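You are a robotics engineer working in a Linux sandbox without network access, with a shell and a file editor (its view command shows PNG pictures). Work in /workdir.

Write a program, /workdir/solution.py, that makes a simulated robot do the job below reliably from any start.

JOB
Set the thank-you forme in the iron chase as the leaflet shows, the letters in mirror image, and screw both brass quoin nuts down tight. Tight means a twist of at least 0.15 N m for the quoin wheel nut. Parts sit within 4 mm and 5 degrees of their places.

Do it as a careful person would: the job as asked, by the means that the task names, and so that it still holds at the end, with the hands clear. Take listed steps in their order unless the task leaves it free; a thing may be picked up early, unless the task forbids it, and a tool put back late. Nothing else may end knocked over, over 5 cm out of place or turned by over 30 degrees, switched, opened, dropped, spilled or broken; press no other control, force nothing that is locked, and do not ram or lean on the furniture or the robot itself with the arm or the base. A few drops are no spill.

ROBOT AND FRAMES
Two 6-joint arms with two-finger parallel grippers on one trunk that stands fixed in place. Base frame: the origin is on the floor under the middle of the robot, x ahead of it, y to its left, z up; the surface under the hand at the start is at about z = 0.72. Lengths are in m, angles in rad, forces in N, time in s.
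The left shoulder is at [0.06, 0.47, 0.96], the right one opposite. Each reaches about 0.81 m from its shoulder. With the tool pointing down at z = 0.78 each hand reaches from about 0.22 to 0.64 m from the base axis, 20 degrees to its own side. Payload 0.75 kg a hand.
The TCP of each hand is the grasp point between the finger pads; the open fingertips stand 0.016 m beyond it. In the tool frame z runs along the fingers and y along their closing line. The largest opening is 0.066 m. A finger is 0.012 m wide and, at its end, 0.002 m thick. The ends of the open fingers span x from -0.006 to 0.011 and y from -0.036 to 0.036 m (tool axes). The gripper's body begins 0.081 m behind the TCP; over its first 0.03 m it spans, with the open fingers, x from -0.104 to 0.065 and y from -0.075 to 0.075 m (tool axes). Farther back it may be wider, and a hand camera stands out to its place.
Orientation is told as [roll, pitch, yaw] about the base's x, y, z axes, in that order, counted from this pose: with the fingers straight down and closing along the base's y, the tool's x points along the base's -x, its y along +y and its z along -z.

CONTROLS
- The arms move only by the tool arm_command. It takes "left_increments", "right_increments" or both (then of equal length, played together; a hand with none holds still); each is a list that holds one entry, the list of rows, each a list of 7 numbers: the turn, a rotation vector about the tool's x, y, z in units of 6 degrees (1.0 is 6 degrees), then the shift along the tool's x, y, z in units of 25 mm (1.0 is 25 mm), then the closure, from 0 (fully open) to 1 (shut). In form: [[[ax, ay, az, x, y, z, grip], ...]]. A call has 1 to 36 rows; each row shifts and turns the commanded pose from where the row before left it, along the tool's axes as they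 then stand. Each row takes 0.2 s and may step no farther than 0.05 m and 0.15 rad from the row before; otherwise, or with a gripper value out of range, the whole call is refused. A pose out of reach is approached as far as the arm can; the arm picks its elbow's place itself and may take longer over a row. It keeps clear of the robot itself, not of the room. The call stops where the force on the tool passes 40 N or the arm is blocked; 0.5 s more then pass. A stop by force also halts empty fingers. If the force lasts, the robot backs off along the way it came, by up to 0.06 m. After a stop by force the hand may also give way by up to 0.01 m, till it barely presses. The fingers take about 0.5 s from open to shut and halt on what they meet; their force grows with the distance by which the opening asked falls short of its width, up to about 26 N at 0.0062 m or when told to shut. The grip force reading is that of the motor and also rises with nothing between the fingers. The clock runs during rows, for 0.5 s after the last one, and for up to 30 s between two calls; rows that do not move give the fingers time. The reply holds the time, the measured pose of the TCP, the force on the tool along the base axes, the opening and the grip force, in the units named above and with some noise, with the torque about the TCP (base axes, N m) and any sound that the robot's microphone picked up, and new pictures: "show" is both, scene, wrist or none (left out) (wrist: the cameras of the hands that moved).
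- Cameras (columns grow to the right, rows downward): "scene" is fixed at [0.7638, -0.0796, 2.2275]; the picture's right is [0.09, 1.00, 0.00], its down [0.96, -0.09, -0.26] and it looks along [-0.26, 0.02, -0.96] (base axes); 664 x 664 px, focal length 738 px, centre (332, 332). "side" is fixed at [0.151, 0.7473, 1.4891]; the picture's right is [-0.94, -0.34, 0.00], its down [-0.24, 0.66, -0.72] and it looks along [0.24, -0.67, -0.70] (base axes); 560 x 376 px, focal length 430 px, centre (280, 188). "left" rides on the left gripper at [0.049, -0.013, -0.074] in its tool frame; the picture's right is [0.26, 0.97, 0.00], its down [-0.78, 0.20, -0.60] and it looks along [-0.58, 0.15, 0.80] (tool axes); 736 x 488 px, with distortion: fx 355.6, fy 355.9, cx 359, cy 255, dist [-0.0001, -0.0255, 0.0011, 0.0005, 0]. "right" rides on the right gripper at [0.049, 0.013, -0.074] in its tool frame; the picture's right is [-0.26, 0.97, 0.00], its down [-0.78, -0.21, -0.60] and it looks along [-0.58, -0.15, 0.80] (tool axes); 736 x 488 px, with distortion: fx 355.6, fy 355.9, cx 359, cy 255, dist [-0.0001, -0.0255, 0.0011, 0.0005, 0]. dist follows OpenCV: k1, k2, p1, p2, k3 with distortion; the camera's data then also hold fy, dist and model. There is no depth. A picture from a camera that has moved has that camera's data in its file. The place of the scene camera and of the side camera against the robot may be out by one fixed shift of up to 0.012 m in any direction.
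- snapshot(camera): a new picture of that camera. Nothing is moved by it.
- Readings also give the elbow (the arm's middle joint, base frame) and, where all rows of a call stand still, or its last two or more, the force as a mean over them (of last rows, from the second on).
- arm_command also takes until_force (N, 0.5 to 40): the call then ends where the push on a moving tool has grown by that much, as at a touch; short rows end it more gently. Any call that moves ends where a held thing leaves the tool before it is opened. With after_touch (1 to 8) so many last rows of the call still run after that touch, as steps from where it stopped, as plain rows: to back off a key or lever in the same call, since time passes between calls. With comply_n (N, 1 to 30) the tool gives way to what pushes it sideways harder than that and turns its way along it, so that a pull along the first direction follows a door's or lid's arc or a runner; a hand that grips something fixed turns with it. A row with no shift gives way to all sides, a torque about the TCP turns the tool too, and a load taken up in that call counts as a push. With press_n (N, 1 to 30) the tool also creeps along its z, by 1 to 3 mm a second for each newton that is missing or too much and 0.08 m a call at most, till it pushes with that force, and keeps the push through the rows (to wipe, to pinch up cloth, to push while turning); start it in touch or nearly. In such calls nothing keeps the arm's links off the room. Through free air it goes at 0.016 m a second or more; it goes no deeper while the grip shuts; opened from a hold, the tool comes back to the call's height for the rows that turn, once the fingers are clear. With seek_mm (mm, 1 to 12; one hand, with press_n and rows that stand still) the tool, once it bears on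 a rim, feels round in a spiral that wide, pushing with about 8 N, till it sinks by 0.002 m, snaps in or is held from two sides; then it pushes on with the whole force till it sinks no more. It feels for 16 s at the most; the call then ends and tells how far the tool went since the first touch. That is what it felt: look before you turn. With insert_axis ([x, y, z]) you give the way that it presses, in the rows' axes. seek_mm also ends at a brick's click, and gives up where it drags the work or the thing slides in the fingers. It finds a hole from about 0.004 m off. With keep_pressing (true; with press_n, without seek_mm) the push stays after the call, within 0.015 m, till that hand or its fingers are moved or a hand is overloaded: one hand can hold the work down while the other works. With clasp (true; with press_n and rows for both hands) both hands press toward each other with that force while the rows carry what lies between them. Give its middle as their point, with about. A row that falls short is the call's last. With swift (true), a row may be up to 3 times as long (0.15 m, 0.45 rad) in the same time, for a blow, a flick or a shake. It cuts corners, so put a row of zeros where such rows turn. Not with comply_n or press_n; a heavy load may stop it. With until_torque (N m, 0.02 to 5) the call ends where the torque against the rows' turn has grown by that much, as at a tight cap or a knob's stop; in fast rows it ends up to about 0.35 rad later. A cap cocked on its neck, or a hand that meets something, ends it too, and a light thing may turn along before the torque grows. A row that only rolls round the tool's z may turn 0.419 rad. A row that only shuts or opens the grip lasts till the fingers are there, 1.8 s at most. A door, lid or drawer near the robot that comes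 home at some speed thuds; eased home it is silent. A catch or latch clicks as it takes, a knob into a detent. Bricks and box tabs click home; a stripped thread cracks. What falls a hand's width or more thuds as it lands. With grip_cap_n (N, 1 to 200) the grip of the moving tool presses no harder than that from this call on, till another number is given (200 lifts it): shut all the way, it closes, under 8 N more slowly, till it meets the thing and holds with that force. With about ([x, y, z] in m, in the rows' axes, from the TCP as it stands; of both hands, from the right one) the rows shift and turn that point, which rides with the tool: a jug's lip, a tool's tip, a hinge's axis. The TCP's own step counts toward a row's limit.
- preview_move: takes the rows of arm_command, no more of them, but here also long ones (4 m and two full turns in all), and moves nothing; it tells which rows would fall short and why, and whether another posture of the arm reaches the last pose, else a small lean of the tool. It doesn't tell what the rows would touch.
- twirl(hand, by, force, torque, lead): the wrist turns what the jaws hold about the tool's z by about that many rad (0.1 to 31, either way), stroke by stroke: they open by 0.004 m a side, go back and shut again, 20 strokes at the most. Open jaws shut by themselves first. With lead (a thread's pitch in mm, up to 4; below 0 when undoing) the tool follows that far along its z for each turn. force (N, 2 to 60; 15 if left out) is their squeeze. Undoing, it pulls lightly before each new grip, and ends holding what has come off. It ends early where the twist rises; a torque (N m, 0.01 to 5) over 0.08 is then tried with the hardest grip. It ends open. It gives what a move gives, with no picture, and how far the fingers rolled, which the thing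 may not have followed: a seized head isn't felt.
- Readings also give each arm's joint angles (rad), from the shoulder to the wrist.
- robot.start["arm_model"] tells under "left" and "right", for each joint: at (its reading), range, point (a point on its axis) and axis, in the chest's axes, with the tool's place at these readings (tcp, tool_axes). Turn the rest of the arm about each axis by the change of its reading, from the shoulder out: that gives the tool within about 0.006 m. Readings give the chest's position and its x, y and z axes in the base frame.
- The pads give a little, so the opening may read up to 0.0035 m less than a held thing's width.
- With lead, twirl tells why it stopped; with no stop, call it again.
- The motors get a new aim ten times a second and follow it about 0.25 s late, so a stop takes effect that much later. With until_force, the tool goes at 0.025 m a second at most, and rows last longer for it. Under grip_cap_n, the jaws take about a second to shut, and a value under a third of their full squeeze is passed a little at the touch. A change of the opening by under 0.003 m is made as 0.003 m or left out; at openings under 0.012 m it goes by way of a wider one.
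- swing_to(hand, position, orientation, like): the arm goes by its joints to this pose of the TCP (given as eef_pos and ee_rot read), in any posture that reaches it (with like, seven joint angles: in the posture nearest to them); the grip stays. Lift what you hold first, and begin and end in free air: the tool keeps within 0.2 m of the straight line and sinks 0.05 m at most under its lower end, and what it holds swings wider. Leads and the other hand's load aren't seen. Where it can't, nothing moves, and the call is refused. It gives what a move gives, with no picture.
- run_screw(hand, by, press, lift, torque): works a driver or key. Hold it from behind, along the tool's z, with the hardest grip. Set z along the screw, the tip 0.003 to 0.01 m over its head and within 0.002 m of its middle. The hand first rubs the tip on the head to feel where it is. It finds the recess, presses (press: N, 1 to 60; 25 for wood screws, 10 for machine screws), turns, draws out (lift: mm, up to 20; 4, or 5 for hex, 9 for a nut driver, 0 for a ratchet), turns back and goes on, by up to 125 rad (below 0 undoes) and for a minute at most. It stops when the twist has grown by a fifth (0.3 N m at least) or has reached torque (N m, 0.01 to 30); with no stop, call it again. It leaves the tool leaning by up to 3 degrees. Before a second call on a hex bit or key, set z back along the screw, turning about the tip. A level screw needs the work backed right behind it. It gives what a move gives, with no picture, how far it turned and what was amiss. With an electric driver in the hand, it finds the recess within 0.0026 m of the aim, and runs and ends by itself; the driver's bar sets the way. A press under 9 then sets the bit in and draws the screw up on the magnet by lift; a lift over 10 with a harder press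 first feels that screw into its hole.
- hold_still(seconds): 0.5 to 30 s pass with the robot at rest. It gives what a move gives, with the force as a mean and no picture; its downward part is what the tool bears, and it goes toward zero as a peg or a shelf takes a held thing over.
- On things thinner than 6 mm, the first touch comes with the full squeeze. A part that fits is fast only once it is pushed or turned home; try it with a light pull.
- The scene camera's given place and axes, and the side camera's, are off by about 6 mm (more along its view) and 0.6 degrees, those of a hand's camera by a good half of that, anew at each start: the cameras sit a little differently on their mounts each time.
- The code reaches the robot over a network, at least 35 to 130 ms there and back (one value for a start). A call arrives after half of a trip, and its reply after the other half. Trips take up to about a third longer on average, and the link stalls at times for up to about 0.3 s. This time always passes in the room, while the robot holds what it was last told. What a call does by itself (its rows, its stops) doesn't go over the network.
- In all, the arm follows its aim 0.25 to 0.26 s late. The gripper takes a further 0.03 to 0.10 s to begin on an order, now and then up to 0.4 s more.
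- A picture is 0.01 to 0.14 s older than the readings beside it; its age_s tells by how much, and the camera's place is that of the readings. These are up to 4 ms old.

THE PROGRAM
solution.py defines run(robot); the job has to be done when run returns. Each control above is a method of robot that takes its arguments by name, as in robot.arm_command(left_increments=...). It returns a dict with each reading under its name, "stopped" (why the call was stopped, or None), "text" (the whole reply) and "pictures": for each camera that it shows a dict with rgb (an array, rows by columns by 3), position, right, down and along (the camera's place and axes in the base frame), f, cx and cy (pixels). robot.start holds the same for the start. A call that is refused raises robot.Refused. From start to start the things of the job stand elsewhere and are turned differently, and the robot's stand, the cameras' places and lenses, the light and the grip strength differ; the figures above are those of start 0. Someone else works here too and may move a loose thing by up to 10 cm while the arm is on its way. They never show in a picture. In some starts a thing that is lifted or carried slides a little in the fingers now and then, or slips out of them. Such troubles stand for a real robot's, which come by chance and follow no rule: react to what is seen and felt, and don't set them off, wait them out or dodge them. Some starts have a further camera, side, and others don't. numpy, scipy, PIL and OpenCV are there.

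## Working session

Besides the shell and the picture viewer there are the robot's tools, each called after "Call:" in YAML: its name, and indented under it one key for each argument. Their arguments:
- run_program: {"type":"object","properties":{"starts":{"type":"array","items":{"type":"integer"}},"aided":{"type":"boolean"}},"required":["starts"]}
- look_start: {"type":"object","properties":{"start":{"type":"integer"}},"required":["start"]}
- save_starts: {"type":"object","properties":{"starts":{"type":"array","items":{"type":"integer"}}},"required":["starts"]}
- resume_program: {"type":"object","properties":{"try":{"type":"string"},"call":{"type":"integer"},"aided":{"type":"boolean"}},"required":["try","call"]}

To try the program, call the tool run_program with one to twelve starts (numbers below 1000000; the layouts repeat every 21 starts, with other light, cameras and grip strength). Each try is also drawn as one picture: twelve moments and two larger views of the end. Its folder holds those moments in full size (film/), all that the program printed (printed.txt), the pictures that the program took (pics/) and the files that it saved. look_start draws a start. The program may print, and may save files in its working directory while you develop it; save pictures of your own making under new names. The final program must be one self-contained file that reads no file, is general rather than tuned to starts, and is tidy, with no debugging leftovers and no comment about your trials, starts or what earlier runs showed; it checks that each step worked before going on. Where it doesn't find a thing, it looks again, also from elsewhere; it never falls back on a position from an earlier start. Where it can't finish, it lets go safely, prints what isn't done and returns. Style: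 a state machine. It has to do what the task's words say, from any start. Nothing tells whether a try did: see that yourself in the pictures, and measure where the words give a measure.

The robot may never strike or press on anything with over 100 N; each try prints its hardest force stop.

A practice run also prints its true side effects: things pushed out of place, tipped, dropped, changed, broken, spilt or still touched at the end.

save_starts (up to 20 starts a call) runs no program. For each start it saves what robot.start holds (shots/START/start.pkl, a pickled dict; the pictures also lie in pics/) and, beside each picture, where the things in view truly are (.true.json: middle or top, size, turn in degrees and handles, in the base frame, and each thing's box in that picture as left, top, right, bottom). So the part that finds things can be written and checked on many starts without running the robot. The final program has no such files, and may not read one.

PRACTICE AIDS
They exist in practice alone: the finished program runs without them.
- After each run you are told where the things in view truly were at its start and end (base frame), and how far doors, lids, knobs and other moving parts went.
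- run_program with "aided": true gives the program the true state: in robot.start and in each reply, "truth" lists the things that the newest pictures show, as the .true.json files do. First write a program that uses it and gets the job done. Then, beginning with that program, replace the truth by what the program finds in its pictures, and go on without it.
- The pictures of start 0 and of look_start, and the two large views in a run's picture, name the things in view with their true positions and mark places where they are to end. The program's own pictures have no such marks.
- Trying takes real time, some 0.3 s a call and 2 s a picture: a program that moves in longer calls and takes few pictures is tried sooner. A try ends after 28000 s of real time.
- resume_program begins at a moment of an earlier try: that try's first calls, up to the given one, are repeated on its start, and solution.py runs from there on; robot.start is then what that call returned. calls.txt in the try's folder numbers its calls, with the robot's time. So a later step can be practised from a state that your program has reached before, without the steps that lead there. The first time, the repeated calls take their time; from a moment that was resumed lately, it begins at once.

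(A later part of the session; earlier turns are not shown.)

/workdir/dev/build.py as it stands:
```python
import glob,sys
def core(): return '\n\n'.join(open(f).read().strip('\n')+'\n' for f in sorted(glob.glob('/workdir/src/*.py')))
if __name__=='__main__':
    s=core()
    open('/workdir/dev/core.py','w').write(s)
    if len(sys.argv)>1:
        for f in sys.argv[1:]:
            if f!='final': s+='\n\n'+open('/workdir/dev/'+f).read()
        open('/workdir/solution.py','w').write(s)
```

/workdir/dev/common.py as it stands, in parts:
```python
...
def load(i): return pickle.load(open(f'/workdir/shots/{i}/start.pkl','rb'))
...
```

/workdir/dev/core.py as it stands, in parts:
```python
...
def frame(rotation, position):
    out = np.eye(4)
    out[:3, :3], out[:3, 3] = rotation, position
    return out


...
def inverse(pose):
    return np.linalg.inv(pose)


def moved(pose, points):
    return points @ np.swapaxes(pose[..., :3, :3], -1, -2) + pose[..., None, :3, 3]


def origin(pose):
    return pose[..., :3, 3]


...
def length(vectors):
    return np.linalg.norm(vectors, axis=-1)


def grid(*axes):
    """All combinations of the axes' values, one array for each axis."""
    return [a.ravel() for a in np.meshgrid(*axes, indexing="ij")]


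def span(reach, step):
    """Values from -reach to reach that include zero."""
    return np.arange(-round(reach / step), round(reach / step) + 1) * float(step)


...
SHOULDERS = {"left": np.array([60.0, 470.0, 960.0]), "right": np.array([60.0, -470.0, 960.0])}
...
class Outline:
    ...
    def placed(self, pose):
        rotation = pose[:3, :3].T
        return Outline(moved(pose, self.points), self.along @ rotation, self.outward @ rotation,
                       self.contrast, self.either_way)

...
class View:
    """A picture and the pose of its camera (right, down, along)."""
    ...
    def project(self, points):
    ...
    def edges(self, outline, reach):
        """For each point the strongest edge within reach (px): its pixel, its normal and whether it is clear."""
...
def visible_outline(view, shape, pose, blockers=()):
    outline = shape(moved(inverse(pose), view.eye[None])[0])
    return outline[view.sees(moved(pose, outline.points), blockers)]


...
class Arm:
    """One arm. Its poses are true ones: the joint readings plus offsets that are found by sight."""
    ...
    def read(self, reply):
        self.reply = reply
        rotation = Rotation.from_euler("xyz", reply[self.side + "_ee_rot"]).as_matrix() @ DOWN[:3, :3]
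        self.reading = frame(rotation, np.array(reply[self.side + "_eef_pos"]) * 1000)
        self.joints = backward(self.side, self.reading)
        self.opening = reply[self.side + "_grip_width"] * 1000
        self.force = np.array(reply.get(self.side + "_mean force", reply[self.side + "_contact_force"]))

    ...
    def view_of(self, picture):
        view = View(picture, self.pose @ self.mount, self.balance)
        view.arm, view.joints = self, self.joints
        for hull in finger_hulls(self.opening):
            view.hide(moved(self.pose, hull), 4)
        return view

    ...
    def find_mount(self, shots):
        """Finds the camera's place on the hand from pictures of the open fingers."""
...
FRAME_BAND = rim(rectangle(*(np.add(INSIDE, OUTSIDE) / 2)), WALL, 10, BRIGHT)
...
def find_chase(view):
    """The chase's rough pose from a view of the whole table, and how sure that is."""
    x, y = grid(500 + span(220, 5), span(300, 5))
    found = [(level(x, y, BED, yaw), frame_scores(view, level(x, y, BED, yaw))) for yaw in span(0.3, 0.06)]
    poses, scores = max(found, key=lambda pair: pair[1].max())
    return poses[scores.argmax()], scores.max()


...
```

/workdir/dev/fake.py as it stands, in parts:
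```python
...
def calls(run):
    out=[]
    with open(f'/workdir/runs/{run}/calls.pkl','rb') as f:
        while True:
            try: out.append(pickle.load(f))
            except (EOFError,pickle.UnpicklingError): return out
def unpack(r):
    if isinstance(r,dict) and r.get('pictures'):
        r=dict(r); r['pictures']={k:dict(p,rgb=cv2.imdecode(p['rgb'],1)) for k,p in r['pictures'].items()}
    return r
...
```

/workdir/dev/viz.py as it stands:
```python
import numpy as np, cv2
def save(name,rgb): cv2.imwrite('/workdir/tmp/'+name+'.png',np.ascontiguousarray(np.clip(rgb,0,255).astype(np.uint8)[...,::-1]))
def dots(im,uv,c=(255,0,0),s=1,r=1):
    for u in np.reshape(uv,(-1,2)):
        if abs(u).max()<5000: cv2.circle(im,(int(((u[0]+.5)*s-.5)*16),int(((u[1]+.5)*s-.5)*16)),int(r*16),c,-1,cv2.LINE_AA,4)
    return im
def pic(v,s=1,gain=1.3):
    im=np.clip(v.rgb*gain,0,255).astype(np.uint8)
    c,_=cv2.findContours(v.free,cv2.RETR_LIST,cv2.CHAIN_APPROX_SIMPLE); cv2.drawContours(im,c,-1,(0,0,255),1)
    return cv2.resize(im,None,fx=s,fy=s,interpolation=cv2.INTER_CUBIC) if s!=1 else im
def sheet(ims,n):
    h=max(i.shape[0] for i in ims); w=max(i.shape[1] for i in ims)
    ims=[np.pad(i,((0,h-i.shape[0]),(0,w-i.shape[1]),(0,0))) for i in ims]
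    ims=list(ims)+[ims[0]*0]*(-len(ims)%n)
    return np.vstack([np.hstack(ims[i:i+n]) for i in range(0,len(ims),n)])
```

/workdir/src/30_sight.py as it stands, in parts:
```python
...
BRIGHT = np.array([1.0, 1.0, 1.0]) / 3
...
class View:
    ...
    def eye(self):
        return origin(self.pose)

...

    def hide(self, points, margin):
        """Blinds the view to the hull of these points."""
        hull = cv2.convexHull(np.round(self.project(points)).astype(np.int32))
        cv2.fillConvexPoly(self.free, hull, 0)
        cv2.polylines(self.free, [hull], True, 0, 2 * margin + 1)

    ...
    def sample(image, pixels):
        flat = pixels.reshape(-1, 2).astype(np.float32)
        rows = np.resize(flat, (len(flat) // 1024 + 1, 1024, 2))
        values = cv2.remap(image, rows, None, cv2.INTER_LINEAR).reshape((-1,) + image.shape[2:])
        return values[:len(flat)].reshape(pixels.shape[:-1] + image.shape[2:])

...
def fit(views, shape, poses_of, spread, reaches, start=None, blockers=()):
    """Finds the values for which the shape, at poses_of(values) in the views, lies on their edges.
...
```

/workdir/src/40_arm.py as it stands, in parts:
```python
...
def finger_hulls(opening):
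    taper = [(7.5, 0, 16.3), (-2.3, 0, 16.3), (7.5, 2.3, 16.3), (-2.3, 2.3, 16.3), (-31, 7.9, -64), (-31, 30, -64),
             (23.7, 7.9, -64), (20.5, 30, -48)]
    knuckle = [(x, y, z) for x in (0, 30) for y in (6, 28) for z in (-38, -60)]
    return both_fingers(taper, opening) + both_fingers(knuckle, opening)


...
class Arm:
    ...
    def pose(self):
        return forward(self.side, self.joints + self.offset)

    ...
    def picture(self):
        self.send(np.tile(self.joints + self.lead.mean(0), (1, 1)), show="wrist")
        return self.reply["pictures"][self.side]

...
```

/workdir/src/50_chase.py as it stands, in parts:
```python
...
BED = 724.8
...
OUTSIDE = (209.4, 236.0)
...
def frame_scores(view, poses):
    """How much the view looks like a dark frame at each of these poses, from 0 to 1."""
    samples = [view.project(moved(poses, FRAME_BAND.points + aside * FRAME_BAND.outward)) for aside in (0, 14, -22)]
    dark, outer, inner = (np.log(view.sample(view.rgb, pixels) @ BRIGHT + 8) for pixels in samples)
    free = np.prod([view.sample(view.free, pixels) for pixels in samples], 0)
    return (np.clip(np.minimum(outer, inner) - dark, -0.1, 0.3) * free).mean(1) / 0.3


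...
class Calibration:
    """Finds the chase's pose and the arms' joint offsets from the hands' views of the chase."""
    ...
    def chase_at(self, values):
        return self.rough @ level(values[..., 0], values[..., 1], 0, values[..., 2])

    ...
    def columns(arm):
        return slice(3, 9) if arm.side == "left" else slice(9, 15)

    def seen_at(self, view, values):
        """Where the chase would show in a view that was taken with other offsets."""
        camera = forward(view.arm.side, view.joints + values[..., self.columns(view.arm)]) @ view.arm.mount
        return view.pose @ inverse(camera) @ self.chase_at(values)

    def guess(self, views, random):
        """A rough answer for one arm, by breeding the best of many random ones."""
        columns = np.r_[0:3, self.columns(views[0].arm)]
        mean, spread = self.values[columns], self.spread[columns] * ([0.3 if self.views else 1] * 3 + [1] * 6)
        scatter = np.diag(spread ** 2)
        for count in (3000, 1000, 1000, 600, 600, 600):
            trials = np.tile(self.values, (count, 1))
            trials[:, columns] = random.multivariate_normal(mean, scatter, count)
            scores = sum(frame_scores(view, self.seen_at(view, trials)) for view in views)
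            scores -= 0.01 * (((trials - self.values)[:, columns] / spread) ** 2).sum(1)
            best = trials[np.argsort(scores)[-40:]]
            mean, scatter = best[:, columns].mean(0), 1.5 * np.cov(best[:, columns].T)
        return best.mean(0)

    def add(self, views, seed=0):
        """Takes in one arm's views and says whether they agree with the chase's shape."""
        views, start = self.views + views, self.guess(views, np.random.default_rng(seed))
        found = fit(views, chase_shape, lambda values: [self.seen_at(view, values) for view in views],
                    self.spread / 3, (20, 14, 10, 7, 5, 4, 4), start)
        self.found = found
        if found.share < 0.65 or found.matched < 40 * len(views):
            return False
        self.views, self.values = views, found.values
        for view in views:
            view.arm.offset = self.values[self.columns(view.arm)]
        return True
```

Call:
run_program:
  starts: [0,3,8,10,12,19]
  aided: true

```text
start 0: the program ran to its end; ended at 332 s after 176 calls; force stops 0; side effects: none; picture: runs/007_start0/film.png
truly, at the start (base frame, m): wood letter o block middle [0.328, 0.155, 0.732], turned 169.0 degrees; wood letter t block middle [0.44, 0.419, 0.732], turned -59.0 degrees; wood heart ornament middle [0.538, 0.243, 0.732], turned -84.0 degrees; wood letter n block middle [0.418, 0.153, 0.732], turned -64.0 degrees; wood letter u block middle [0.304, -0.067, 0.732], turned 99.0 degrees; wood letter k block middle [0.533, 0.168, 0.732], turned -148.0 degrees; wood letter a block middle [0.461, 0.332, 0.732], turned -92.0 degrees; wood heart ornament middle [0.544, 0.322, 0.732], turned 86.0 degrees; wood letter h block middle [0.452, 0.083, 0.732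], turned -80.0 degrees; wood letter y block middle [0.535, 0.474, 0.732], turned 93.0 degrees; wide furniture block middle [0.276, -0.18, 0.727], turned 84.0 degrees; wide furniture block middle [0.631, -0.345, 0.727], turned -8.0 degrees; narrow furniture block middle [0.388, -0.36, 0.727], turned 130.0 degrees; narrow furniture block middle [0.637, -0.455, 0.727], turned 32.0 degrees; reglet strip middle [0.342, -0.585, 0.727], turned 170.0 degrees; quoin bar middle [0.503, -0.351, 0.727], turned -90.0 degrees
truly, at the end (base frame, m): wood letter o block middle [0.328, 0.155, 0.732], turned 169.0 degrees; wood letter t block middle [0.44, 0.419, 0.732], turned -59.0 degrees; wood heart ornament middle [0.538, 0.243, 0.732], turned -84.0 degrees; wood letter n block middle [0.418, 0.153, 0.732], turned -64.0 degrees; wood letter u block middle [0.304, -0.067, 0.732], turned 99.0 degrees; wood letter k block middle [0.533, 0.168, 0.732], turned -148.0 degrees; wood letter a block middle [0.461, 0.332, 0.732], turned -92.0 degrees; wood heart ornament middle [0.544, 0.322, 0.732], turned 86.0 degrees; wood letter h block middle [0.452, 0.083, 0.732], turned -80.0 degrees; wood letter y block middle [0.535, 0.474, 0.732], turned 93.0 degrees; wide furniture block middle [0.276, -0.18, 0.727], turned 84.0 degrees; wide furniture block middle [0.71, -0.385, 0.727], turned -9.0 degrees; narrow furniture block middle [0.388, -0.36, 0.727], turned 130.0 degrees; narrow furniture block middle [0.637, -0.455, 0.727], turned 32.0 degrees; reglet strip middle [0.342, -0.585, 0.727], turned 170.0 degrees; quoin bar middle [0.503, -0.351, 0.727], turned -90.0 degrees
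left False 0.49 290 [501.6 -64.  724.8] [-11.    0.8  -5.8  -7.9  56.8 -14.2 -23.    0.    0.    0.    0.    0.    0. ]
right False 0.51 231 [460.4 -66.8 724.8] [ 24.7   0.    0.    0.    0.    0.    0.   -4.7  -9.3  -5.5  59.7 -14.3  30.9]
l [2.  5.6 4.2 1.1 1.3 4.5] l [4.4 1.7 1.1 0.8 0.6 1. ] l [2.3 5.9 0.7 1.7 2.  1.9] l [2.3 1.6 1.7 1.9 2.3 2. ] l [1.8 0.6 2.2 3.3 1.5 2.3] l [2.3 1.4 1.2 1.2 0.6 1.7] l [1.1 0.6 0.6 0.6 2.  0.5] l [2.7 0.7 2.1 1.9 0.9 0.5] l [3.1 2.6 2.7 0.7 0.3 0.5] [[ -2.3 -21.1  -8.1  11.1  -0.1  -9. ]
 [  7.4   6.2   4.3  19.4   0.6  -1. ]]
r [4.9 5.4 2.9 2.2 1.5 2.2] r [5.9 1.5 4.  6.5 3.1 1.7] r [5.  4.9 2.2 2.2 3.  6.7] r [2.9 2.7 3.1 1.  2.2 5.1] r [1.3 1.8 2.  2.3 2.6 1.6] r [5.6 1.8 1.4 1.2 0.5 3.8] r [3.3 2.6 1.7 0.9 4.2 0.7] [[ -3.4 -34.3   6.3  -1.6  -0.4  -6.1]
 [  0.8  -0.7  10.2  11.6  -2.   -1.4]]

start 3: the program ran to its end; ended at 306 s after 155 calls; force stops 0; side effects: none; picture: runs/007_start3/film.png
truly, at the start (base frame, m): wood letter o block middle [0.357, 0.397, 0.732], turned -16.0 degrees; wood letter t block middle [0.562, 0.378, 0.732], turned 121.0 degrees; wood heart ornament middle [0.281, 0.2, 0.732], turned -127.0 degrees; wood letter n block middle [0.38, 0.318, 0.732], turned -64.0 degrees; wood letter u block middle [0.246, 0.37, 0.732], turned 139.0 degrees; wood letter k block middle [0.479, 0.408, 0.732], turned -114.0 degrees; wood letter a block middle [0.392, 0.589, 0.732], turned 129.0 degrees; wood heart ornament middle [0.584, 0.479, 0.732], turned -11.0 degrees; wood letter h block middle [0.624, 0.355, 0.732], turned 88.0 degrees; wood letter y block middle [0.271, 0.462, 0.732], turned -113.0 degrees; wide furniture block middle [0.401, -0.117, 0.727], turned -8.0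 degrees; wide furniture block middle [0.289, 0.006, 0.727], turned 38.0 degrees; narrow furniture block middle [0.301, -0.39, 0.727], turned 53.0 degrees; narrow furniture block middle [0.686, -0.339, 0.727], turned 108.0 degrees; reglet strip middle [0.409, -0.255, 0.727], turned -51.0 degrees; quoin bar middle [0.597, -0.042, 0.727], turned -167.0 degrees
truly, at the end (base frame, m): wood letter o block middle [0.357, 0.397, 0.732], turned -16.0 degrees; wood letter t block middle [0.562, 0.378, 0.732], turned 121.0 degrees; wood heart ornament middle [0.281, 0.2, 0.732], turned -127.0 degrees; wood letter n block middle [0.38, 0.318, 0.732], turned -64.0 degrees; wood letter u block middle [0.246, 0.37, 0.732], turned 139.0 degrees; wood letter k block middle [0.479, 0.408, 0.732], turned -114.0 degrees; wood letter a block middle [0.392, 0.589, 0.732], turned 129.0 degrees; wood heart ornament middle [0.584, 0.479, 0.732], turned -11.0 degrees; wood letter h block middle [0.624, 0.355, 0.732], turned 88.0 degrees; wood letter y block middle [0.271, 0.462, 0.732], turned -113.0 degrees; wide furniture block middle [0.401, -0.117, 0.727], turned -8.0 degrees; wide furniture block middle [0.289, 0.006, 0.727], turned 38.0 degrees; narrow furniture block middle [0.301, -0.39, 0.727], turned 53.0 degrees; narrow furniture block middle [0.686, -0.339, 0.727], turned 108.0 degrees; reglet strip middle [0.409, -0.255, 0.727], turned -51.0 degrees; quoin bar middle [0.597, -0.042, 0.727], turned -167.0 degrees
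left False 0.57 370 [469.3 106.3 724.8] [ -1.1   2.1 -17.3 -17.6 -10.7  45.3  14.8   0.    0.    0.    0.    0.    0. ]
right True 0.97 661 [466.4 132.6 724.8] [ 6.3  0.   0.   0.   0.   0.   0.   0.  -3.2  0.7 52.4 20.2 20. ]
l [2.2 2.1 2.5 2.8 2.7 3.4] l [2.4 5.1 1.7 0.8 1.2 0.8] l [2.  2.3 2.6 1.4 1.5 0.8] no view wood letter h block
l [3.7 0.8 1.8 0.9 0.6 0.5] no view wood letter t block
l [3.7 2.6 2.3 1.3 0.5 2.7] l [3.7 0.6 1.1 1.3 2.9 0.2] l [4.7 1.8 1.2 0.8 1.7 2. ] no view wood heart ornament
l [5.7 2.6 0.3 0.7 2.3 2. ] [[ -3.2 -16.7  -5.6  10.   -1.4 -15.9]
 [  5.9   6.3   7.8  20.    6.7  -7.5]]
r [1.8 2.6 1.9 1.7 0.6 0.9] r [11.6  3.7  5.5  1.8  1.   3.5] r [2.7 1.8 2.  1.6 0.5 1.9] r [0.6 8.6 3.2 7.2 1.5 0.7] r [0.8 1.5 1.5 3.6 1.8 9.1] [[ -1.4 -32.7   3.2 -10.4  -1.6  -0.4]
 [  2.5   1.7   4.9  -7.8  -1.8   3.4]]

start 8: the program ran to its end; ended at 318 s after 164 calls; force stops 0; side effects: none; picture: runs/007_start8/film.png
truly, at the start (base frame, m): wood letter o block middle [0.303, -0.031, 0.732], turned -135.0 degrees; wood letter t block middle [0.499, 0.336, 0.732], turned -5.0 degrees; wood heart ornament middle [0.274, 0.111, 0.732], turned -136.0 degrees; wood letter n block middle [0.394, 0.162, 0.732], turned 99.0 degrees; wood letter u block middle [0.337, 0.474, 0.732], turned 161.0 degrees; wood letter k block middle [0.309, 0.255, 0.732], turned 94.0 degrees; wood letter a block middle [0.491, 0.212, 0.732], turned 178.0 degrees; wood heart ornament middle [0.194, 0.252, 0.732], turned 41.0 degrees; wood letter h block middle [0.682, 0.158, 0.732], turned 6.0 degrees; wood letter y block middle [0.547, 0.225, 0.732], turned -162.0 degrees; wide furniture block middle [0.281, -0.196, 0.727], turned -4.0 degrees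; wide furniture block middle [0.423, -0.29, 0.727], turned -90.0 degrees; narrow furniture block middle [0.381, -0.434, 0.727], turned -95.0 degrees; narrow furniture block middle [0.466, -0.532, 0.727], turned -37.0 degrees; reglet strip middle [0.296, -0.293, 0.727], turned -124.0 degrees; quoin bar middle [0.603, -0.313, 0.727], turned 97.0 degrees
truly, at the end (base frame, m): wood letter o block middle [0.303, -0.031, 0.732], turned -135.0 degrees; wood letter t block middle [0.499, 0.336, 0.732], turned -5.0 degrees; wood heart ornament middle [0.274, 0.111, 0.732], turned -136.0 degrees; wood letter n block middle [0.408, 0.245, 0.732], turned 98.0 degrees; wood letter u block middle [0.337, 0.474, 0.732], turned 161.0 degrees; wood letter k block middle [0.309, 0.255, 0.732], turned 94.0 degrees; wood letter a block middle [0.491, 0.212, 0.732], turned 178.0 degrees; wood heart ornament middle [0.194, 0.252, 0.732], turned 41.0 degrees; wood letter h block middle [0.682, 0.158, 0.732], turned 6.0 degrees; wood letter y block middle [0.547, 0.225, 0.732], turned -162.0 degrees; wide furniture block middle [0.281, -0.196, 0.727], turned -4.0 degrees; wide furniture block middle [0.423, -0.29, 0.727], turned -90.0 degrees; narrow furniture block middle [0.381, -0.434, 0.727], turned -95.0 degrees; narrow furniture block middle [0.466, -0.532, 0.727], turned -37.0 degrees; reglet strip middle [0.296, -0.293, 0.727], turned -124.0 degrees; quoin bar middle [0.603, -0.313, 0.727], turned 97.0 degrees
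left False 0.48 259 [470.2 -27.4 724.8] [ 10.3  -1.    2.   -0.5  11.5  13.7 -19.9   0.    0.    0.    0.    0.    0. ]
right False 0.52 307 [492.1 -34.8 724.8] [ 20.4   0.    0.    0.    0.    0.    0.   -0.7  -6.   -1.5 -18.8 -20.   51.9]
l [2.7 1.9 1.8 0.7 0.7 1. ] no view wood letter h block
l [1.6 1.6 1.4 0.4 0.5 0.5] l [3.  3.7 2.8 1.8 1.6 1.1] l [2.5 4.1 2.5 3.1 0.4 1.3] no view wood heart ornament
l [4.  2.4 1.5 0.2 2.1 1.3] l [4.4 2.9 0.8 2.5 2.3 2.8] l [3.1 1.7 2.3 0.7 0.6 1.3] [[ -1.6 -14.1 -11.8  11.2  -1.6 -10.2]
 [  4.4  10.    2.   19.    4.4   3.7]]
r [2.  4.  3.8 1.1 2.2 1.4] r [3.4 1.7 1.4 0.2 1.6 1.7] r [2.8 2.4 1.9 1.3 3.5 1. ] r [7.  0.6 1.5 1.1 1.8 1.5] r [1.5 0.5 1.5 1.3 1.2 0.7] r [4.  2.5 2.1 0.8 1.8 1.9] r [6.4 8.2 6.6 4.5 3.7 2.1] [[ -4.2 -41.5   3.1 -12.4 -23.6  -4.1]
 [  2.5   3.2  36.7   7.4  -9.4   1.8]]

start 10: the program ran to its end; ended at 331 s after 177 calls; force stops 0; side effects: none; picture: runs/007_start10/film.png
truly, at the start (base frame, m): wood letter o block middle [0.326, -0.151, 0.732], turned -106.0 degrees; wood letter t block middle [0.371, 0.271, 0.732], turned -116.0 degrees; wood heart ornament middle [0.456, 0.096, 0.732], turned 86.0 degrees; wood letter n block middle [0.372, -0.093, 0.732], turned -174.0 degrees; wood letter u block middle [0.271, 0.002, 0.732], turned 27.0 degrees; wood letter k block middle [0.357, 0.113, 0.732], turned 179.0 degrees; wood letter a block middle [0.565, 0.185, 0.732], turned -109.0 degrees; wood heart ornament middle [0.46, 0.186, 0.732], turned 35.0 degrees; wood letter h block middle [0.617, 0.389, 0.732], turned -104.0 degrees; wood letter y block middle [0.523, 0.336, 0.732], turned -116.0 degrees; wide furniture block middle [0.333, -0.353, 0.727],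 turned -97.0 degrees; wide furniture block middle [0.487, -0.371, 0.727], turned -66.0 degrees; narrow furniture block middle [0.396, -0.392, 0.727], turned -179.0 degrees; narrow furniture block middle [0.451, -0.575, 0.727], turned 130.0 degrees; reglet strip middle [0.358, -0.662, 0.727], turned 175.0 degrees; quoin bar middle [0.63, -0.472, 0.727], turned 34.0 degrees
truly, at the end (base frame, m): wood letter o block middle [0.326, -0.151, 0.732], turned -106.0 degrees; wood letter t block middle [0.371, 0.271, 0.732], turned -116.0 degrees; wood heart ornament middle [0.456, 0.096, 0.732], turned 86.0 degrees; wood letter n block middle [0.372, -0.093, 0.732], turned -174.0 degrees; wood letter u block middle [0.271, 0.002, 0.732], turned 27.0 degrees; wood letter k block middle [0.357, 0.113, 0.732], turned 179.0 degrees; wood letter a block middle [0.565, 0.185, 0.732], turned -109.0 degrees; wood heart ornament middle [0.46, 0.186, 0.732], turned 35.0 degrees; wood letter h block middle [0.617, 0.389, 0.732], turned -104.0 degrees; wood letter y block middle [0.523, 0.336, 0.732], turned -116.0 degrees; wide furniture block middle [0.333, -0.353, 0.727], turned -97.0 degrees; wide furniture block middle [0.487, -0.371, 0.727], turned -66.0 degrees; narrow furniture block middle [0.396, -0.392, 0.727], turned -179.0 degrees; narrow furniture block middle [0.451, -0.575, 0.727], turned 130.0 degrees; reglet strip middle [0.358, -0.662, 0.727], turned 175.0 degrees; quoin bar middle [0.63, -0.472, 0.727], turned 34.0 degrees
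left True 0.97 649 [ 543.2 -113.2  724.8] [ 12.4  -2.7   8.7   4.5  75.6 -17.9  41.5   0.    0.    0.    0.    0.    0. ]
right True 0.73 850 [ 528.4 -125.8  724.8] [-14.4 -27.9  10.6   1.5  74.5 -18.   43.2  39.2  -7.8  -2.8 -65.7  -1.9  27.6]
l [1.7 7.  2.7 1.4 1.3 0.7] l [2.3 1.2 1.1 2.4 0.3 0.5] l [2.6 1.6 1.5 1.8 1.7 1.9] l [5.2 2.6 1.8 1.2 2.4 1.7] l [1.2 1.3 0.8 2.  0.9 1.3] l [3.8 1.  0.7 0.2 0.4 0.5] l [4.8 3.5 1.4 0.3 0.7 3.9] l [0.8 3.1 2.8 1.  1.  1.2] [[ -0.3 -27.1 -15.4  11.3  -0.6  -8.5]
 [  4.7   2.2  -0.9  21.1   4.   -2.1]]
r [5.7 3.9 0.9 2.1 3.9 1.6] r [1.2 1.5 0.4 0.9 0.9 0.3] r [3.8 3.3 2.5 2.3 2.2 3.7] r [5.6 2.7 1.2 1.2 0.6 1.9] r [1.7 4.2 2.  0.7 1.4 0.6] r [4.7 1.3 1.  0.7 2.8 0.5] r [3.2 2.7 2.2 0.9 0.5 1.2] r [2.3 1.4 1.9 2.  0.7 1.6] [[ -5.  -28.4   0.1   3.8 -10.9  -3.2]
 [  3.5   4.1  14.   13.2  -1.2  -2.1]]

start 12: the program ran to its end; ended at 330 s after 177 calls; force stops 0; side effects: none; picture: runs/007_start12/film.png
truly, at the start (base frame, m): wood letter o block middle [0.495, 0.339, 0.732], turned -140.0 degrees; wood letter t block middle [0.483, 0.551, 0.732], turned 63.0 degrees; wood heart ornament middle [0.522, 0.401, 0.732], turned 111.0 degrees; wood letter n block middle [0.249, 0.128, 0.732], turned -9.0 degrees; wood letter u block middle [0.414, 0.267, 0.732], turned -98.0 degrees; wood letter k block middle [0.212, 0.447, 0.732], turned 90.0 degrees; wood letter a block middle [0.595, 0.377, 0.732], turned 173.0 degrees; wood heart ornament middle [0.401, 0.209, 0.732], turned -151.0 degrees; wood letter h block middle [0.306, 0.208, 0.732], turned -154.0 degrees; wood letter y block middle [0.484, 0.263, 0.732], turned -96.0 degrees; wide furniture block middle [0.368, -0.246, 0.727],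 turned -82.0 degrees; wide furniture block middle [0.502, -0.229, 0.727], turned -122.0 degrees; narrow furniture block middle [0.66, -0.186, 0.727], turned 118.0 degrees; narrow furniture block middle [0.614, -0.346, 0.727], turned -28.0 degrees; reglet strip middle [0.441, -0.365, 0.727], turned 167.0 degrees; quoin bar middle [0.383, -0.47, 0.727], turned -17.0 degrees
truly, at the end (base frame, m): wood letter o block middle [0.495, 0.339, 0.732], turned -140.0 degrees; wood letter t block middle [0.483, 0.551, 0.732], turned 63.0 degrees; wood heart ornament middle [0.522, 0.401, 0.732], turned 111.0 degrees; wood letter n block middle [0.249, 0.128, 0.732], turned -9.0 degrees; wood letter u block middle [0.414, 0.267, 0.732], turned -98.0 degrees; wood letter k block middle [0.212, 0.447, 0.732], turned 90.0 degrees; wood letter a block middle [0.595, 0.377, 0.732], turned 173.0 degrees; wood heart ornament middle [0.401, 0.209, 0.732], turned -151.0 degrees; wood letter h block middle [0.306, 0.208, 0.732], turned -154.0 degrees; wood letter y block middle [0.548, 0.276, 0.732], turned -96.0 degrees; wide furniture block middle [0.368, -0.246, 0.727], turned -82.0 degrees; wide furniture block middle [0.502, -0.229, 0.727], turned -122.0 degrees; narrow furniture block middle [0.66, -0.186, 0.727], turned 118.0 degrees; narrow furniture block middle [0.614, -0.346, 0.727], turned -28.0 degrees; reglet strip middle [0.441, -0.365, 0.727], turned 167.0 degrees; quoin bar middle [0.383, -0.47, 0.727], turned -17.0 degrees
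left False 0.44 205 [474.1  45.3 724.8] [31.3 -5.1 -8.2 -5.6 29.3 35.2  5.6  0.   0.   0.   0.   0.   0. ]
right False 0.43 223 [497.6   3.5 724.8] [  12.1    0.     0.     0.     0.     0.     0.     0.4  -10.8    2.4 -106.6   33.     3.1]
l [3.2 1.6 0.6 1.4 1.5 1. ] l [5.4 1.2 0.4 0.6 1.2 0.7] l [2.7 1.2 0.9 0.7 0.7 0.6] l [2.6 1.9 3.4 2.5 2.1 0.5] l [3.1 1.1 0.7 0.6 0.8 1. ] l [1.1 0.9 1.1 1.2 0.6 1.4] l [4.6 1.7 1.4 2.2 0.9 0.9] l [2.6 0.3 0.5 0.5 0.2 1.1] l [4.2 1.2 0.7 0.7 0.8 0.6] l [2.6 1.8 1.3 0.6 1.7 0.8] [[ -2.2 -24.9  -5.7  15.2   1.4 -18.1]
 [  5.1  -0.1   8.6  20.4  10.2  -0.8]]
r [2.8 1.8 0.7 1.7 0.7 1.8] r [2.3 1.  1.3 0.8 0.6 1.1] r [1.6 0.7 5.2 0.8 1.2 0.4] r [6.8 4.  1.2 0.9 0.7 0.8] r [0.8 2.1 2.  1.6 1.6 1.1] r [2.1 2.1 1.2 1.4 0.6 6.6] [[ -1.2 -36.3  11.4  -8.8  -9.7  -0.2]
 [  3.1  -1.8  19.8  -3.4  -5.3   4.8]]

start 19: the program ran to its end; ended at 324 s after 176 calls; force stops 0; side effects: none; picture: runs/007_start19/film.png
truly, at the start (base frame, m): wood letter o block middle [0.293, 0.081, 0.732], turned -146.0 degrees; wood letter t block middle [0.354, 0.074, 0.732], turned -18.0 degrees; wood heart ornament middle [0.375, 0.159, 0.732], turned -139.0 degrees; wood letter n block middle [0.372, 0.278, 0.732], turned -75.0 degrees; wood letter u block middle [0.642, 0.483, 0.732], turned -79.0 degrees; wood letter k block middle [0.448, 0.177, 0.732], turned 26.0 degrees; wood letter a block middle [0.532, 0.366, 0.732], turned 40.0 degrees; wood heart ornament middle [0.419, 0.503, 0.732], turned 131.0 degrees; wood letter h block middle [0.354, 0.502, 0.732], turned 158.0 degrees; wood letter y block middle [0.49, 0.271, 0.732], turned 48.0 degrees; wide furniture block middle [0.297, -0.14, 0.727], turned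 104.0 degrees; wide furniture block middle [0.534, -0.286, 0.727], turned -92.0 degrees; narrow furniture block middle [0.606, -0.456, 0.727], turned -93.0 degrees; narrow furniture block middle [0.617, -0.559, 0.727], turned 127.0 degrees; reglet strip middle [0.519, -0.397, 0.727], turned -14.0 degrees; quoin bar middle [0.343, -0.385, 0.727], turned -116.0 degrees
truly, at the end (base frame, m): wood letter o block middle [0.3, 0.167, 0.732], turned -152.0 degrees; wood letter t block middle [0.354, 0.074, 0.732], turned -18.0 degrees; wood heart ornament middle [0.375, 0.159, 0.732], turned -139.0 degrees; wood letter n block middle [0.372, 0.278, 0.732], turned -75.0 degrees; wood letter u block middle [0.642, 0.483, 0.732], turned -79.0 degrees; wood letter k block middle [0.448, 0.177, 0.732], turned 26.0 degrees; wood letter a block middle [0.532, 0.366, 0.732], turned 40.0 degrees; wood heart ornament middle [0.419, 0.503, 0.732], turned 131.0 degrees; wood letter h block middle [0.354, 0.502, 0.732], turned 158.0 degrees; wood letter y block middle [0.49, 0.271, 0.732], turned 48.0 degrees; wide furniture block middle [0.297, -0.14, 0.727], turned 104.0 degrees; wide furniture block middle [0.534, -0.286, 0.727], turned -92.0 degrees; narrow furniture block middle [0.606, -0.456, 0.727], turned -93.0 degrees; narrow furniture block middle [0.617, -0.559, 0.727], turned 127.0 degrees; reglet strip middle [0.519, -0.397, 0.727], turned -14.0 degrees; quoin bar middle [0.343, -0.385, 0.727], turned -116.0 degrees
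left False 0.44 210 [537.5  -1.4 724.8] [-26.5   1.1  -8.1  -7.3  60.1  40.  -95.9   0.    0.    0.    0.    0.    0. ]
right False 0.48 254 [519.4 -26.6 724.8] [  1.7   0.    0.    0.    0.    0.    0.   -1.8 -13.4 -10.6  20.9  50.2  59. ]
l [5.4 2.6 2.9 1.6 2.9 4.5] l [3.3 5.4 1.6 0.2 1.1 1.2] l [0.5 2.5 1.1 1.8 2.1 1. ] l [1.3 1.5 1.  0.4 0.8 0.9] l [1.7 1.  2.8 1.1 0.9 0.7] l [2.3 1.8 0.8 0.9 2.6 2.4] l [4.2 2.  1.  1.2 1.3 0.6] l [7.8 2.4 1.3 1.2 1.8 2.9] l [4.2 0.9 0.5 1.2 1.  1. ] l [3.4 2.1 0.6 1.8 0.4 0.7] [[ -1.  -24.   -0.7  15.3  -4.   -9.5]
 [  8.2   5.3   9.2  16.9  -0.4  -7.4]]
r [7.1 5.6 4.5 2.8 2.9 1.3] r [2.7 1.7 1.4 2.4 2.2 2.7] r [3.2 1.8 1.9 0.9 1.3 0.2] r [7.8 4.  3.1 1.3 1.4 4.4] r [5.4 1.8 2.6 1.9 2.8 2.5] r [6.9 3.2 1.4 1.4 1.9 3.1] [[ -2.5 -22.1  -5.2 -16.9   1.3   1.6]
 [  2.8   6.3   5.4  -1.9   1.    7.6]]
```

```bash
cd /workdir/dev; cat >> fake.py <<'E'
class Holder: pass
def dataset(run):
    cs=calls(run); tags=pickle.load(open(f'/workdir/runs/{run}/tags.pkl','rb')); r=Holder(); r.start=unpack(cs[0][2])
    A={s:Arm(r,s) for s in SHOULDERS}
    for s,a in A.items(): a.find_mount([r.start['pictures'][s]])
    def views(test,side=None):
        out=[]
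        for n,s,t in tags:
            if s!='scene' and test(t) and side in (None,s):
                d=unpack(cs[n][2]); A[s].read(d); v=A[s].view_of(d['pictures'][s]); v.tag=t; v.truth=d.get('truth'); v.n=n; out.append(v)
        return out
    scene=[View(unpack(cs[n][2])['pictures']['scene']) for n,s,t in tags if s=='scene'][0]
    return A,views,scene
E
cat > t10.py <<'E'
from fake import *
from viz import *
A,views,scene=dataset('007_start19'); T,_=find_chase(scene)
ims=[]
for v in views(lambda t:t=='chase')[:12]:
    im=pic(v); dots(im,v.project(moved(T,FRAME_BAND.points)),r=2); ims.append(cv2.resize(im,None,fx=.7,fy=.7,interpolation=cv2.INTER_AREA))
save('a',sheet(ims,3))
E
python t10.py
```

```text
(no output)
```

View /workdir/tmp/a.png

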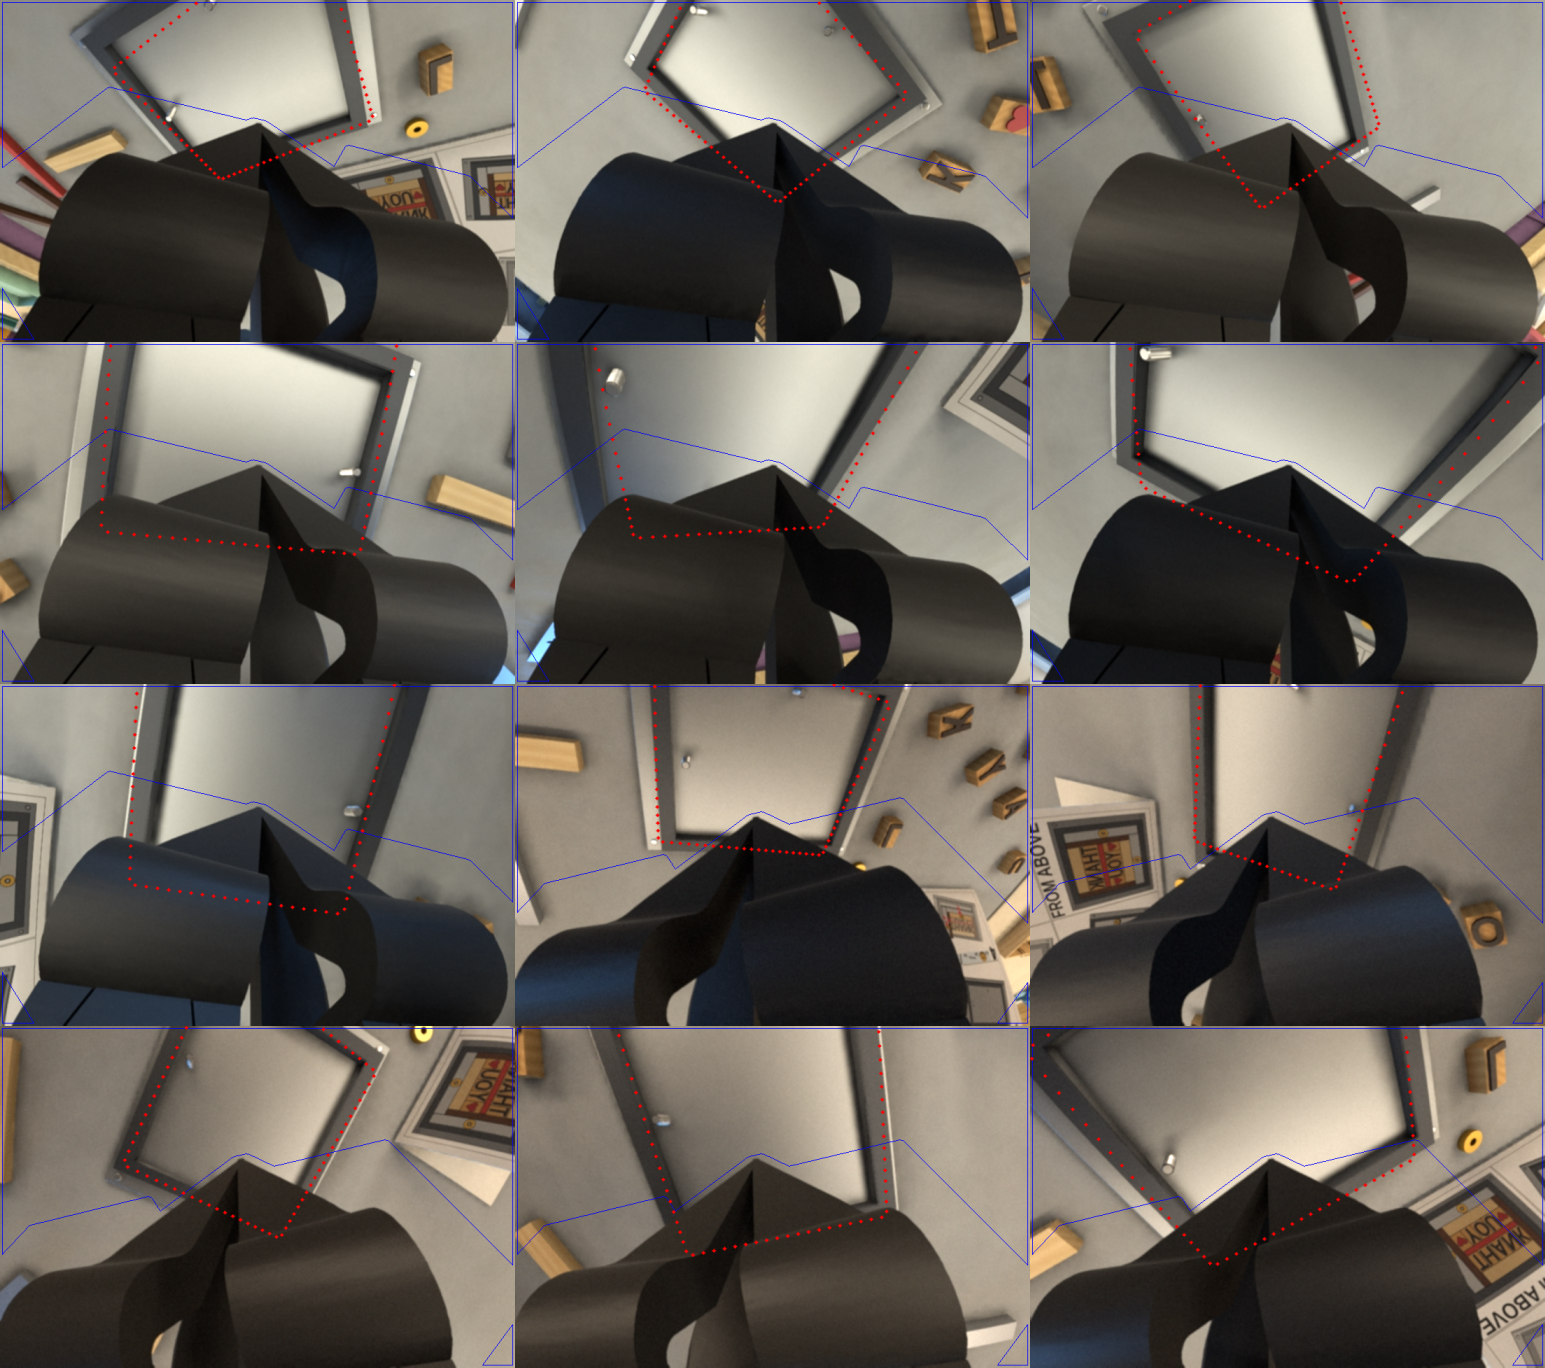

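```bash
cd /workdir/src
python - <<'E'
s=open('30_sight.py').read()
s=s.replace('''    def hide(self''','''    def rays(self, pixels):
        """Unit vectors through these pixels, in the camera's own frame."""
        plain = ((pixels - self.centre) / self.focal).reshape(-1, 1, 2)
        plain = cv2.undistortPoints(plain.astype(float), np.eye(3), np.array(self.distortion, float)).reshape(-1, 2)
        rays = np.c_[plain, np.ones(len(plain))]
        return (rays / length(rays)[:, None]).reshape(pixels.shape[:-1] + (3,))

    def on_level(self, pixels, z):
        """The points at height z that show at these pixels."""
        rays = self.rays(pixels) @ self.pose[:3, :3].T
        return self.eye + rays * ((z - self.eye[2]) / np.minimum(rays[..., 2], -1e-3))[..., None]

    def segments(self):
        """The ends of the long straight edges in the picture."""
        grey = np.clip(20 * np.sqrt(self.rgb @ BRIGHT), 0, 255).astype(np.uint8)
        lines = cv2.createLineSegmentDetector().detect(grey)[0]
        ends = np.zeros((0, 2, 2)) if lines is None else lines.reshape(-1, 2, 2).astype(float)
        return ends[(length(ends[:, 0] - ends[:, 1]) > 30) & (self.sample(self.free, ends.mean(1)) > 0)]

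    def hide(self''')
open('30_sight.py','w').write(s)
s=open('40_arm.py').read()
s=s.replace("knuckle = [(x, y, z) for x in (0, 30) for y in (6, 28) for z in (-38, -60)]","knuckle = [(24 * np.cos(a), y, 24 * np.sin(a) - 62) for a in np.linspace(0, 2, 8) for y in (6, 27)]")
open('40_arm.py','w').write(s)
s=open('50_chase.py').read()
a=s.index('    def guess('); b=s.index('    def add(')
s=s[:a]+'''    def square_up(self, views):
        """Offsets for which the straight edges round the chase run along its sides."""
        planes = []
        for view in views:
            ends = view.segments()
            near = np.abs(moved(inverse(self.rough), view.on_level(ends.mean(1), BED))[:, :2]) < np.add(OUTSIDE, 90) / 2
            rays = view.rays(ends[near.all(1)])
            planes.append(np.cross(rays[:, 0], rays[:, 1]))

        def misses(change):
            sides = [(inverse(view.pose) @ self.seen_at(view, self.values + change * self.spread))[:3, :2] for view in views]
            return np.concatenate([np.abs(plane @ side).min(1) / 0.002 for plane, side in zip(planes, sides)] + [change])

        change = np.zeros(len(self.values))
        for scale in (10, 4, 1.5):
            change = least_squares(misses, change, loss="cauchy", f_scale=scale, max_nfev=15).x
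        return self.values + change * self.spread

    def slide(self, views, values):
        """The chase shifted to where the views show its frame best."""
        trials = np.tile(values, (31 * 31, 1))
        trials[:, :2] = np.stack(grid(span(45, 3), span(45, 3)), -1)
        return trials[sum(frame_scores(view, self.seen_at(view, trials)) for view in views).argmax()]

    def refine(self, views, values):
        return fit(views, chase_shape, lambda trial: [self.seen_at(view, trial) for view in views],
                   self.spread, (16, 12, 9, 7, 5, 4, 4), values)

    def add(self, views):
        """Takes in one arm's views and says whether they agree with the chase's shape."""
        self.found = alone = self.refine(views, self.slide(views, self.square_up(views)))
        if alone.share < 0.75 or alone.matched < 30 * len(views):
            return False
        values = alone.values
        if self.views:
            values[:3] = (values[:3] + self.values[:3]) / 2
            for view in self.views:
                values[self.columns(view.arm)] = self.values[self.columns(view.arm)]
            self.found = self.refine(self.views + views, values)
            values = self.found.values
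        self.views, self.values = self.views + views, values
        for view in self.views:
            view.arm.offset = self.values[self.columns(view.arm)]
        return True
'''
open('50_chase.py','w').write(s)
E
cd ../dev; python build.py; cat > t10.py <<'E'
from fake import *
from viz import *
import time,sys
np.set_printoptions(precision=1,suppress=True,linewidth=200)
for k in sys.argv[1:]:
    A,views,scene=dataset(f'007_start{k}'); T,_=find_chase(scene); C=Calibration(T); print(k,origin(T))
    for s in A:
        t=time.time(); V=views(lambda t:t=='chase',s); sq=C.square_up(V); ok=C.add(V); f=C.found
        print(s,ok,round(time.time()-t,1),round(f.share,2),f.matched,origin(C.chase_at(f.values)),f.values[2:]*1000,sq[C.columns(A[s])]*1000)
E
python t10.py 0 3 8 > ../tmp/o1 & python t10.py 10 12 19; wait; cat ../tmp/o1
```

```text
10 [ 540.  -130.   724.8]
left True 1.2 0.98 763 [ 543.3 -113.2  724.8] [ 12.6  -2.8  10.    2.1  76.2 -16.7  41.3   0.    0.    0.    0.    0.    0. ] [ -0.7   5.2   7.7  79.6 -19.   48. ]
right True 1.4 0.94 1307 [ 529.2 -124.7  724.8] [ -8.3 -26.6  11.5  -0.8  75.7 -15.2  38.6   9.8   6.7  -7.6 -22.7   1.7   3.7] [  1.1  -0.8  -1.  -25.6  -2.9 -10.9]
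12 [480.    5.  724.8]
left True 1.3 0.91 572 [479.7  23.3 724.8] [10.4 -2.2  2.7 -2.7 -9.3 -6.4 34.   0.   0.   0.   0.   0.   0. ] [  0.2  -2.8  -3.8 -10.9  -4.2  49.7]
right True 1.9 0.87 1124 [476.5  20.4 724.8] [ -1.3 -10.    2.2  -1.6  -8.2  -6.8  37.1   4.1   5.   -0.4 -41.9  37.9  38.1] [ -0.3  -0.   -0.1 -49.7  33.8  19. ]
19 [545.  -25.  724.8]
left True 1.1 0.86 516 [526.5 -24.7 724.8] [  -0.9    1.5   -5.    15.4   -4.7    2.1 -100.     0.     0.     0.     0.     0.     0. ] [  0.9   0.1   0.2  -4.9   7.  -90.1]
right True 1.5 0.86 1067 [526.6 -24.2 724.8] [ -8.9   0.9  -2.1   8.6  -2.5   7.7 -92.9 -16.5  12.  -19.9  37.   43.1  57.7] [-1.1 -1.8 -2.4 36.4 37.5 49.2]
0 [500.  -65.  724.8]
left False 1.2 0.74 511 [479.3 -76.4 724.8] [ 19.9   0.8   6.   -8.9 -12.8  -2.  -55.8   0.    0.    0.    0.    0.    0. ] [  0.2  -0.2  -0.3 -12.6 -12.8 -34.6]
right True 1.2 0.99 555 [487.6 -77.5 724.8] [ -7.3   0.    0.    0.    0.    0.    0.    0.7   2.5   0.5 -17.  -36.9  33.2] [  0.1  -1.2  -1.6 -16.6 -36.5  24.5]
3 [465.  140.  724.8]
left True 1.4 0.87 608 [472.9 123.4 724.8] [ 15.7  -0.8   4.5  -2.9  -3.1  30.9 -10.7   0.    0.    0.    0.    0.    0. ] [-0.2 -0.4 -0.5  1.7 29.   2. ]
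right True 1.5 0.91 1342 [474.3 125.9 724.8] [ -4.4   1.9   6.1  -6.3   3.1  34.2  10.7 -13.5  -7.    7.1  51.   19.3  17.8] [ 0.2 -1.6 -2.1 54.3 18.9 12. ]
8 [475.  -35.  724.8]
left True 1.1 0.88 600 [483.1 -18.6 724.8] [  4.7  -2.2  12.9 -14.1  49.6  19.2   5.5   0.    0.    0.    0.    0.    0. ] [-0.4  1.3  1.7 53.7 12.6  7. ]
right True 1.6 0.91 1242 [481.2 -20.5 724.8] [  9.1  -5.1  14.8 -17.8  47.8  21.   -1.4 -10.   -1.8   7.3  45.  -26.7  74.9] [ -0.9  -1.4  -1.8  39.  -21.   78.8]
```

```bash
cd /workdir/dev; cat > t10.py <<'E'
from fake import *
from viz import *
import time,sys
np.set_printoptions(precision=1,suppress=True,linewidth=200)
A,views,scene=dataset(f'007_start0'); T,_=find_chase(scene); C=Calibration(T)
V=views(lambda t:t=='chase','left'); C.add(V); ims=[]
for v in V:
    P=C.seen_at(v,C.found.values); o=visible_outline(v,chase_shape,P).placed(P); uv,n,cl=v.edges(o,4); e=((uv-v.project(o.points))*n).sum(1); im=pic(v); g=cl&(abs(e)<1.33)
    dots(im,v.project(o.points)[g],(0,255,0)); dots(im,v.project(o.points)[~g]); ims.append(im[:260]); print(v.joints)
save('a',sheet(ims,2))
E
python t10.py
```

```text
[-0.9  0.9  0.6 -0.1  1.4 -0.2]
[-0.9  1.   0.4 -0.1  1.5 -1.2]
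[-1.1  1.   0.5  0.4  1.5  1.3]
[-1.   1.   0.7  0.4  1.1  2.2]
[-0.9  1.1  0.4  0.   1.4  0.6]
[-0.7  1.1  0.5 -0.4  1.2 -0.7]
[-0.8  1.1  0.6 -0.3  1.2 -2. ]
```

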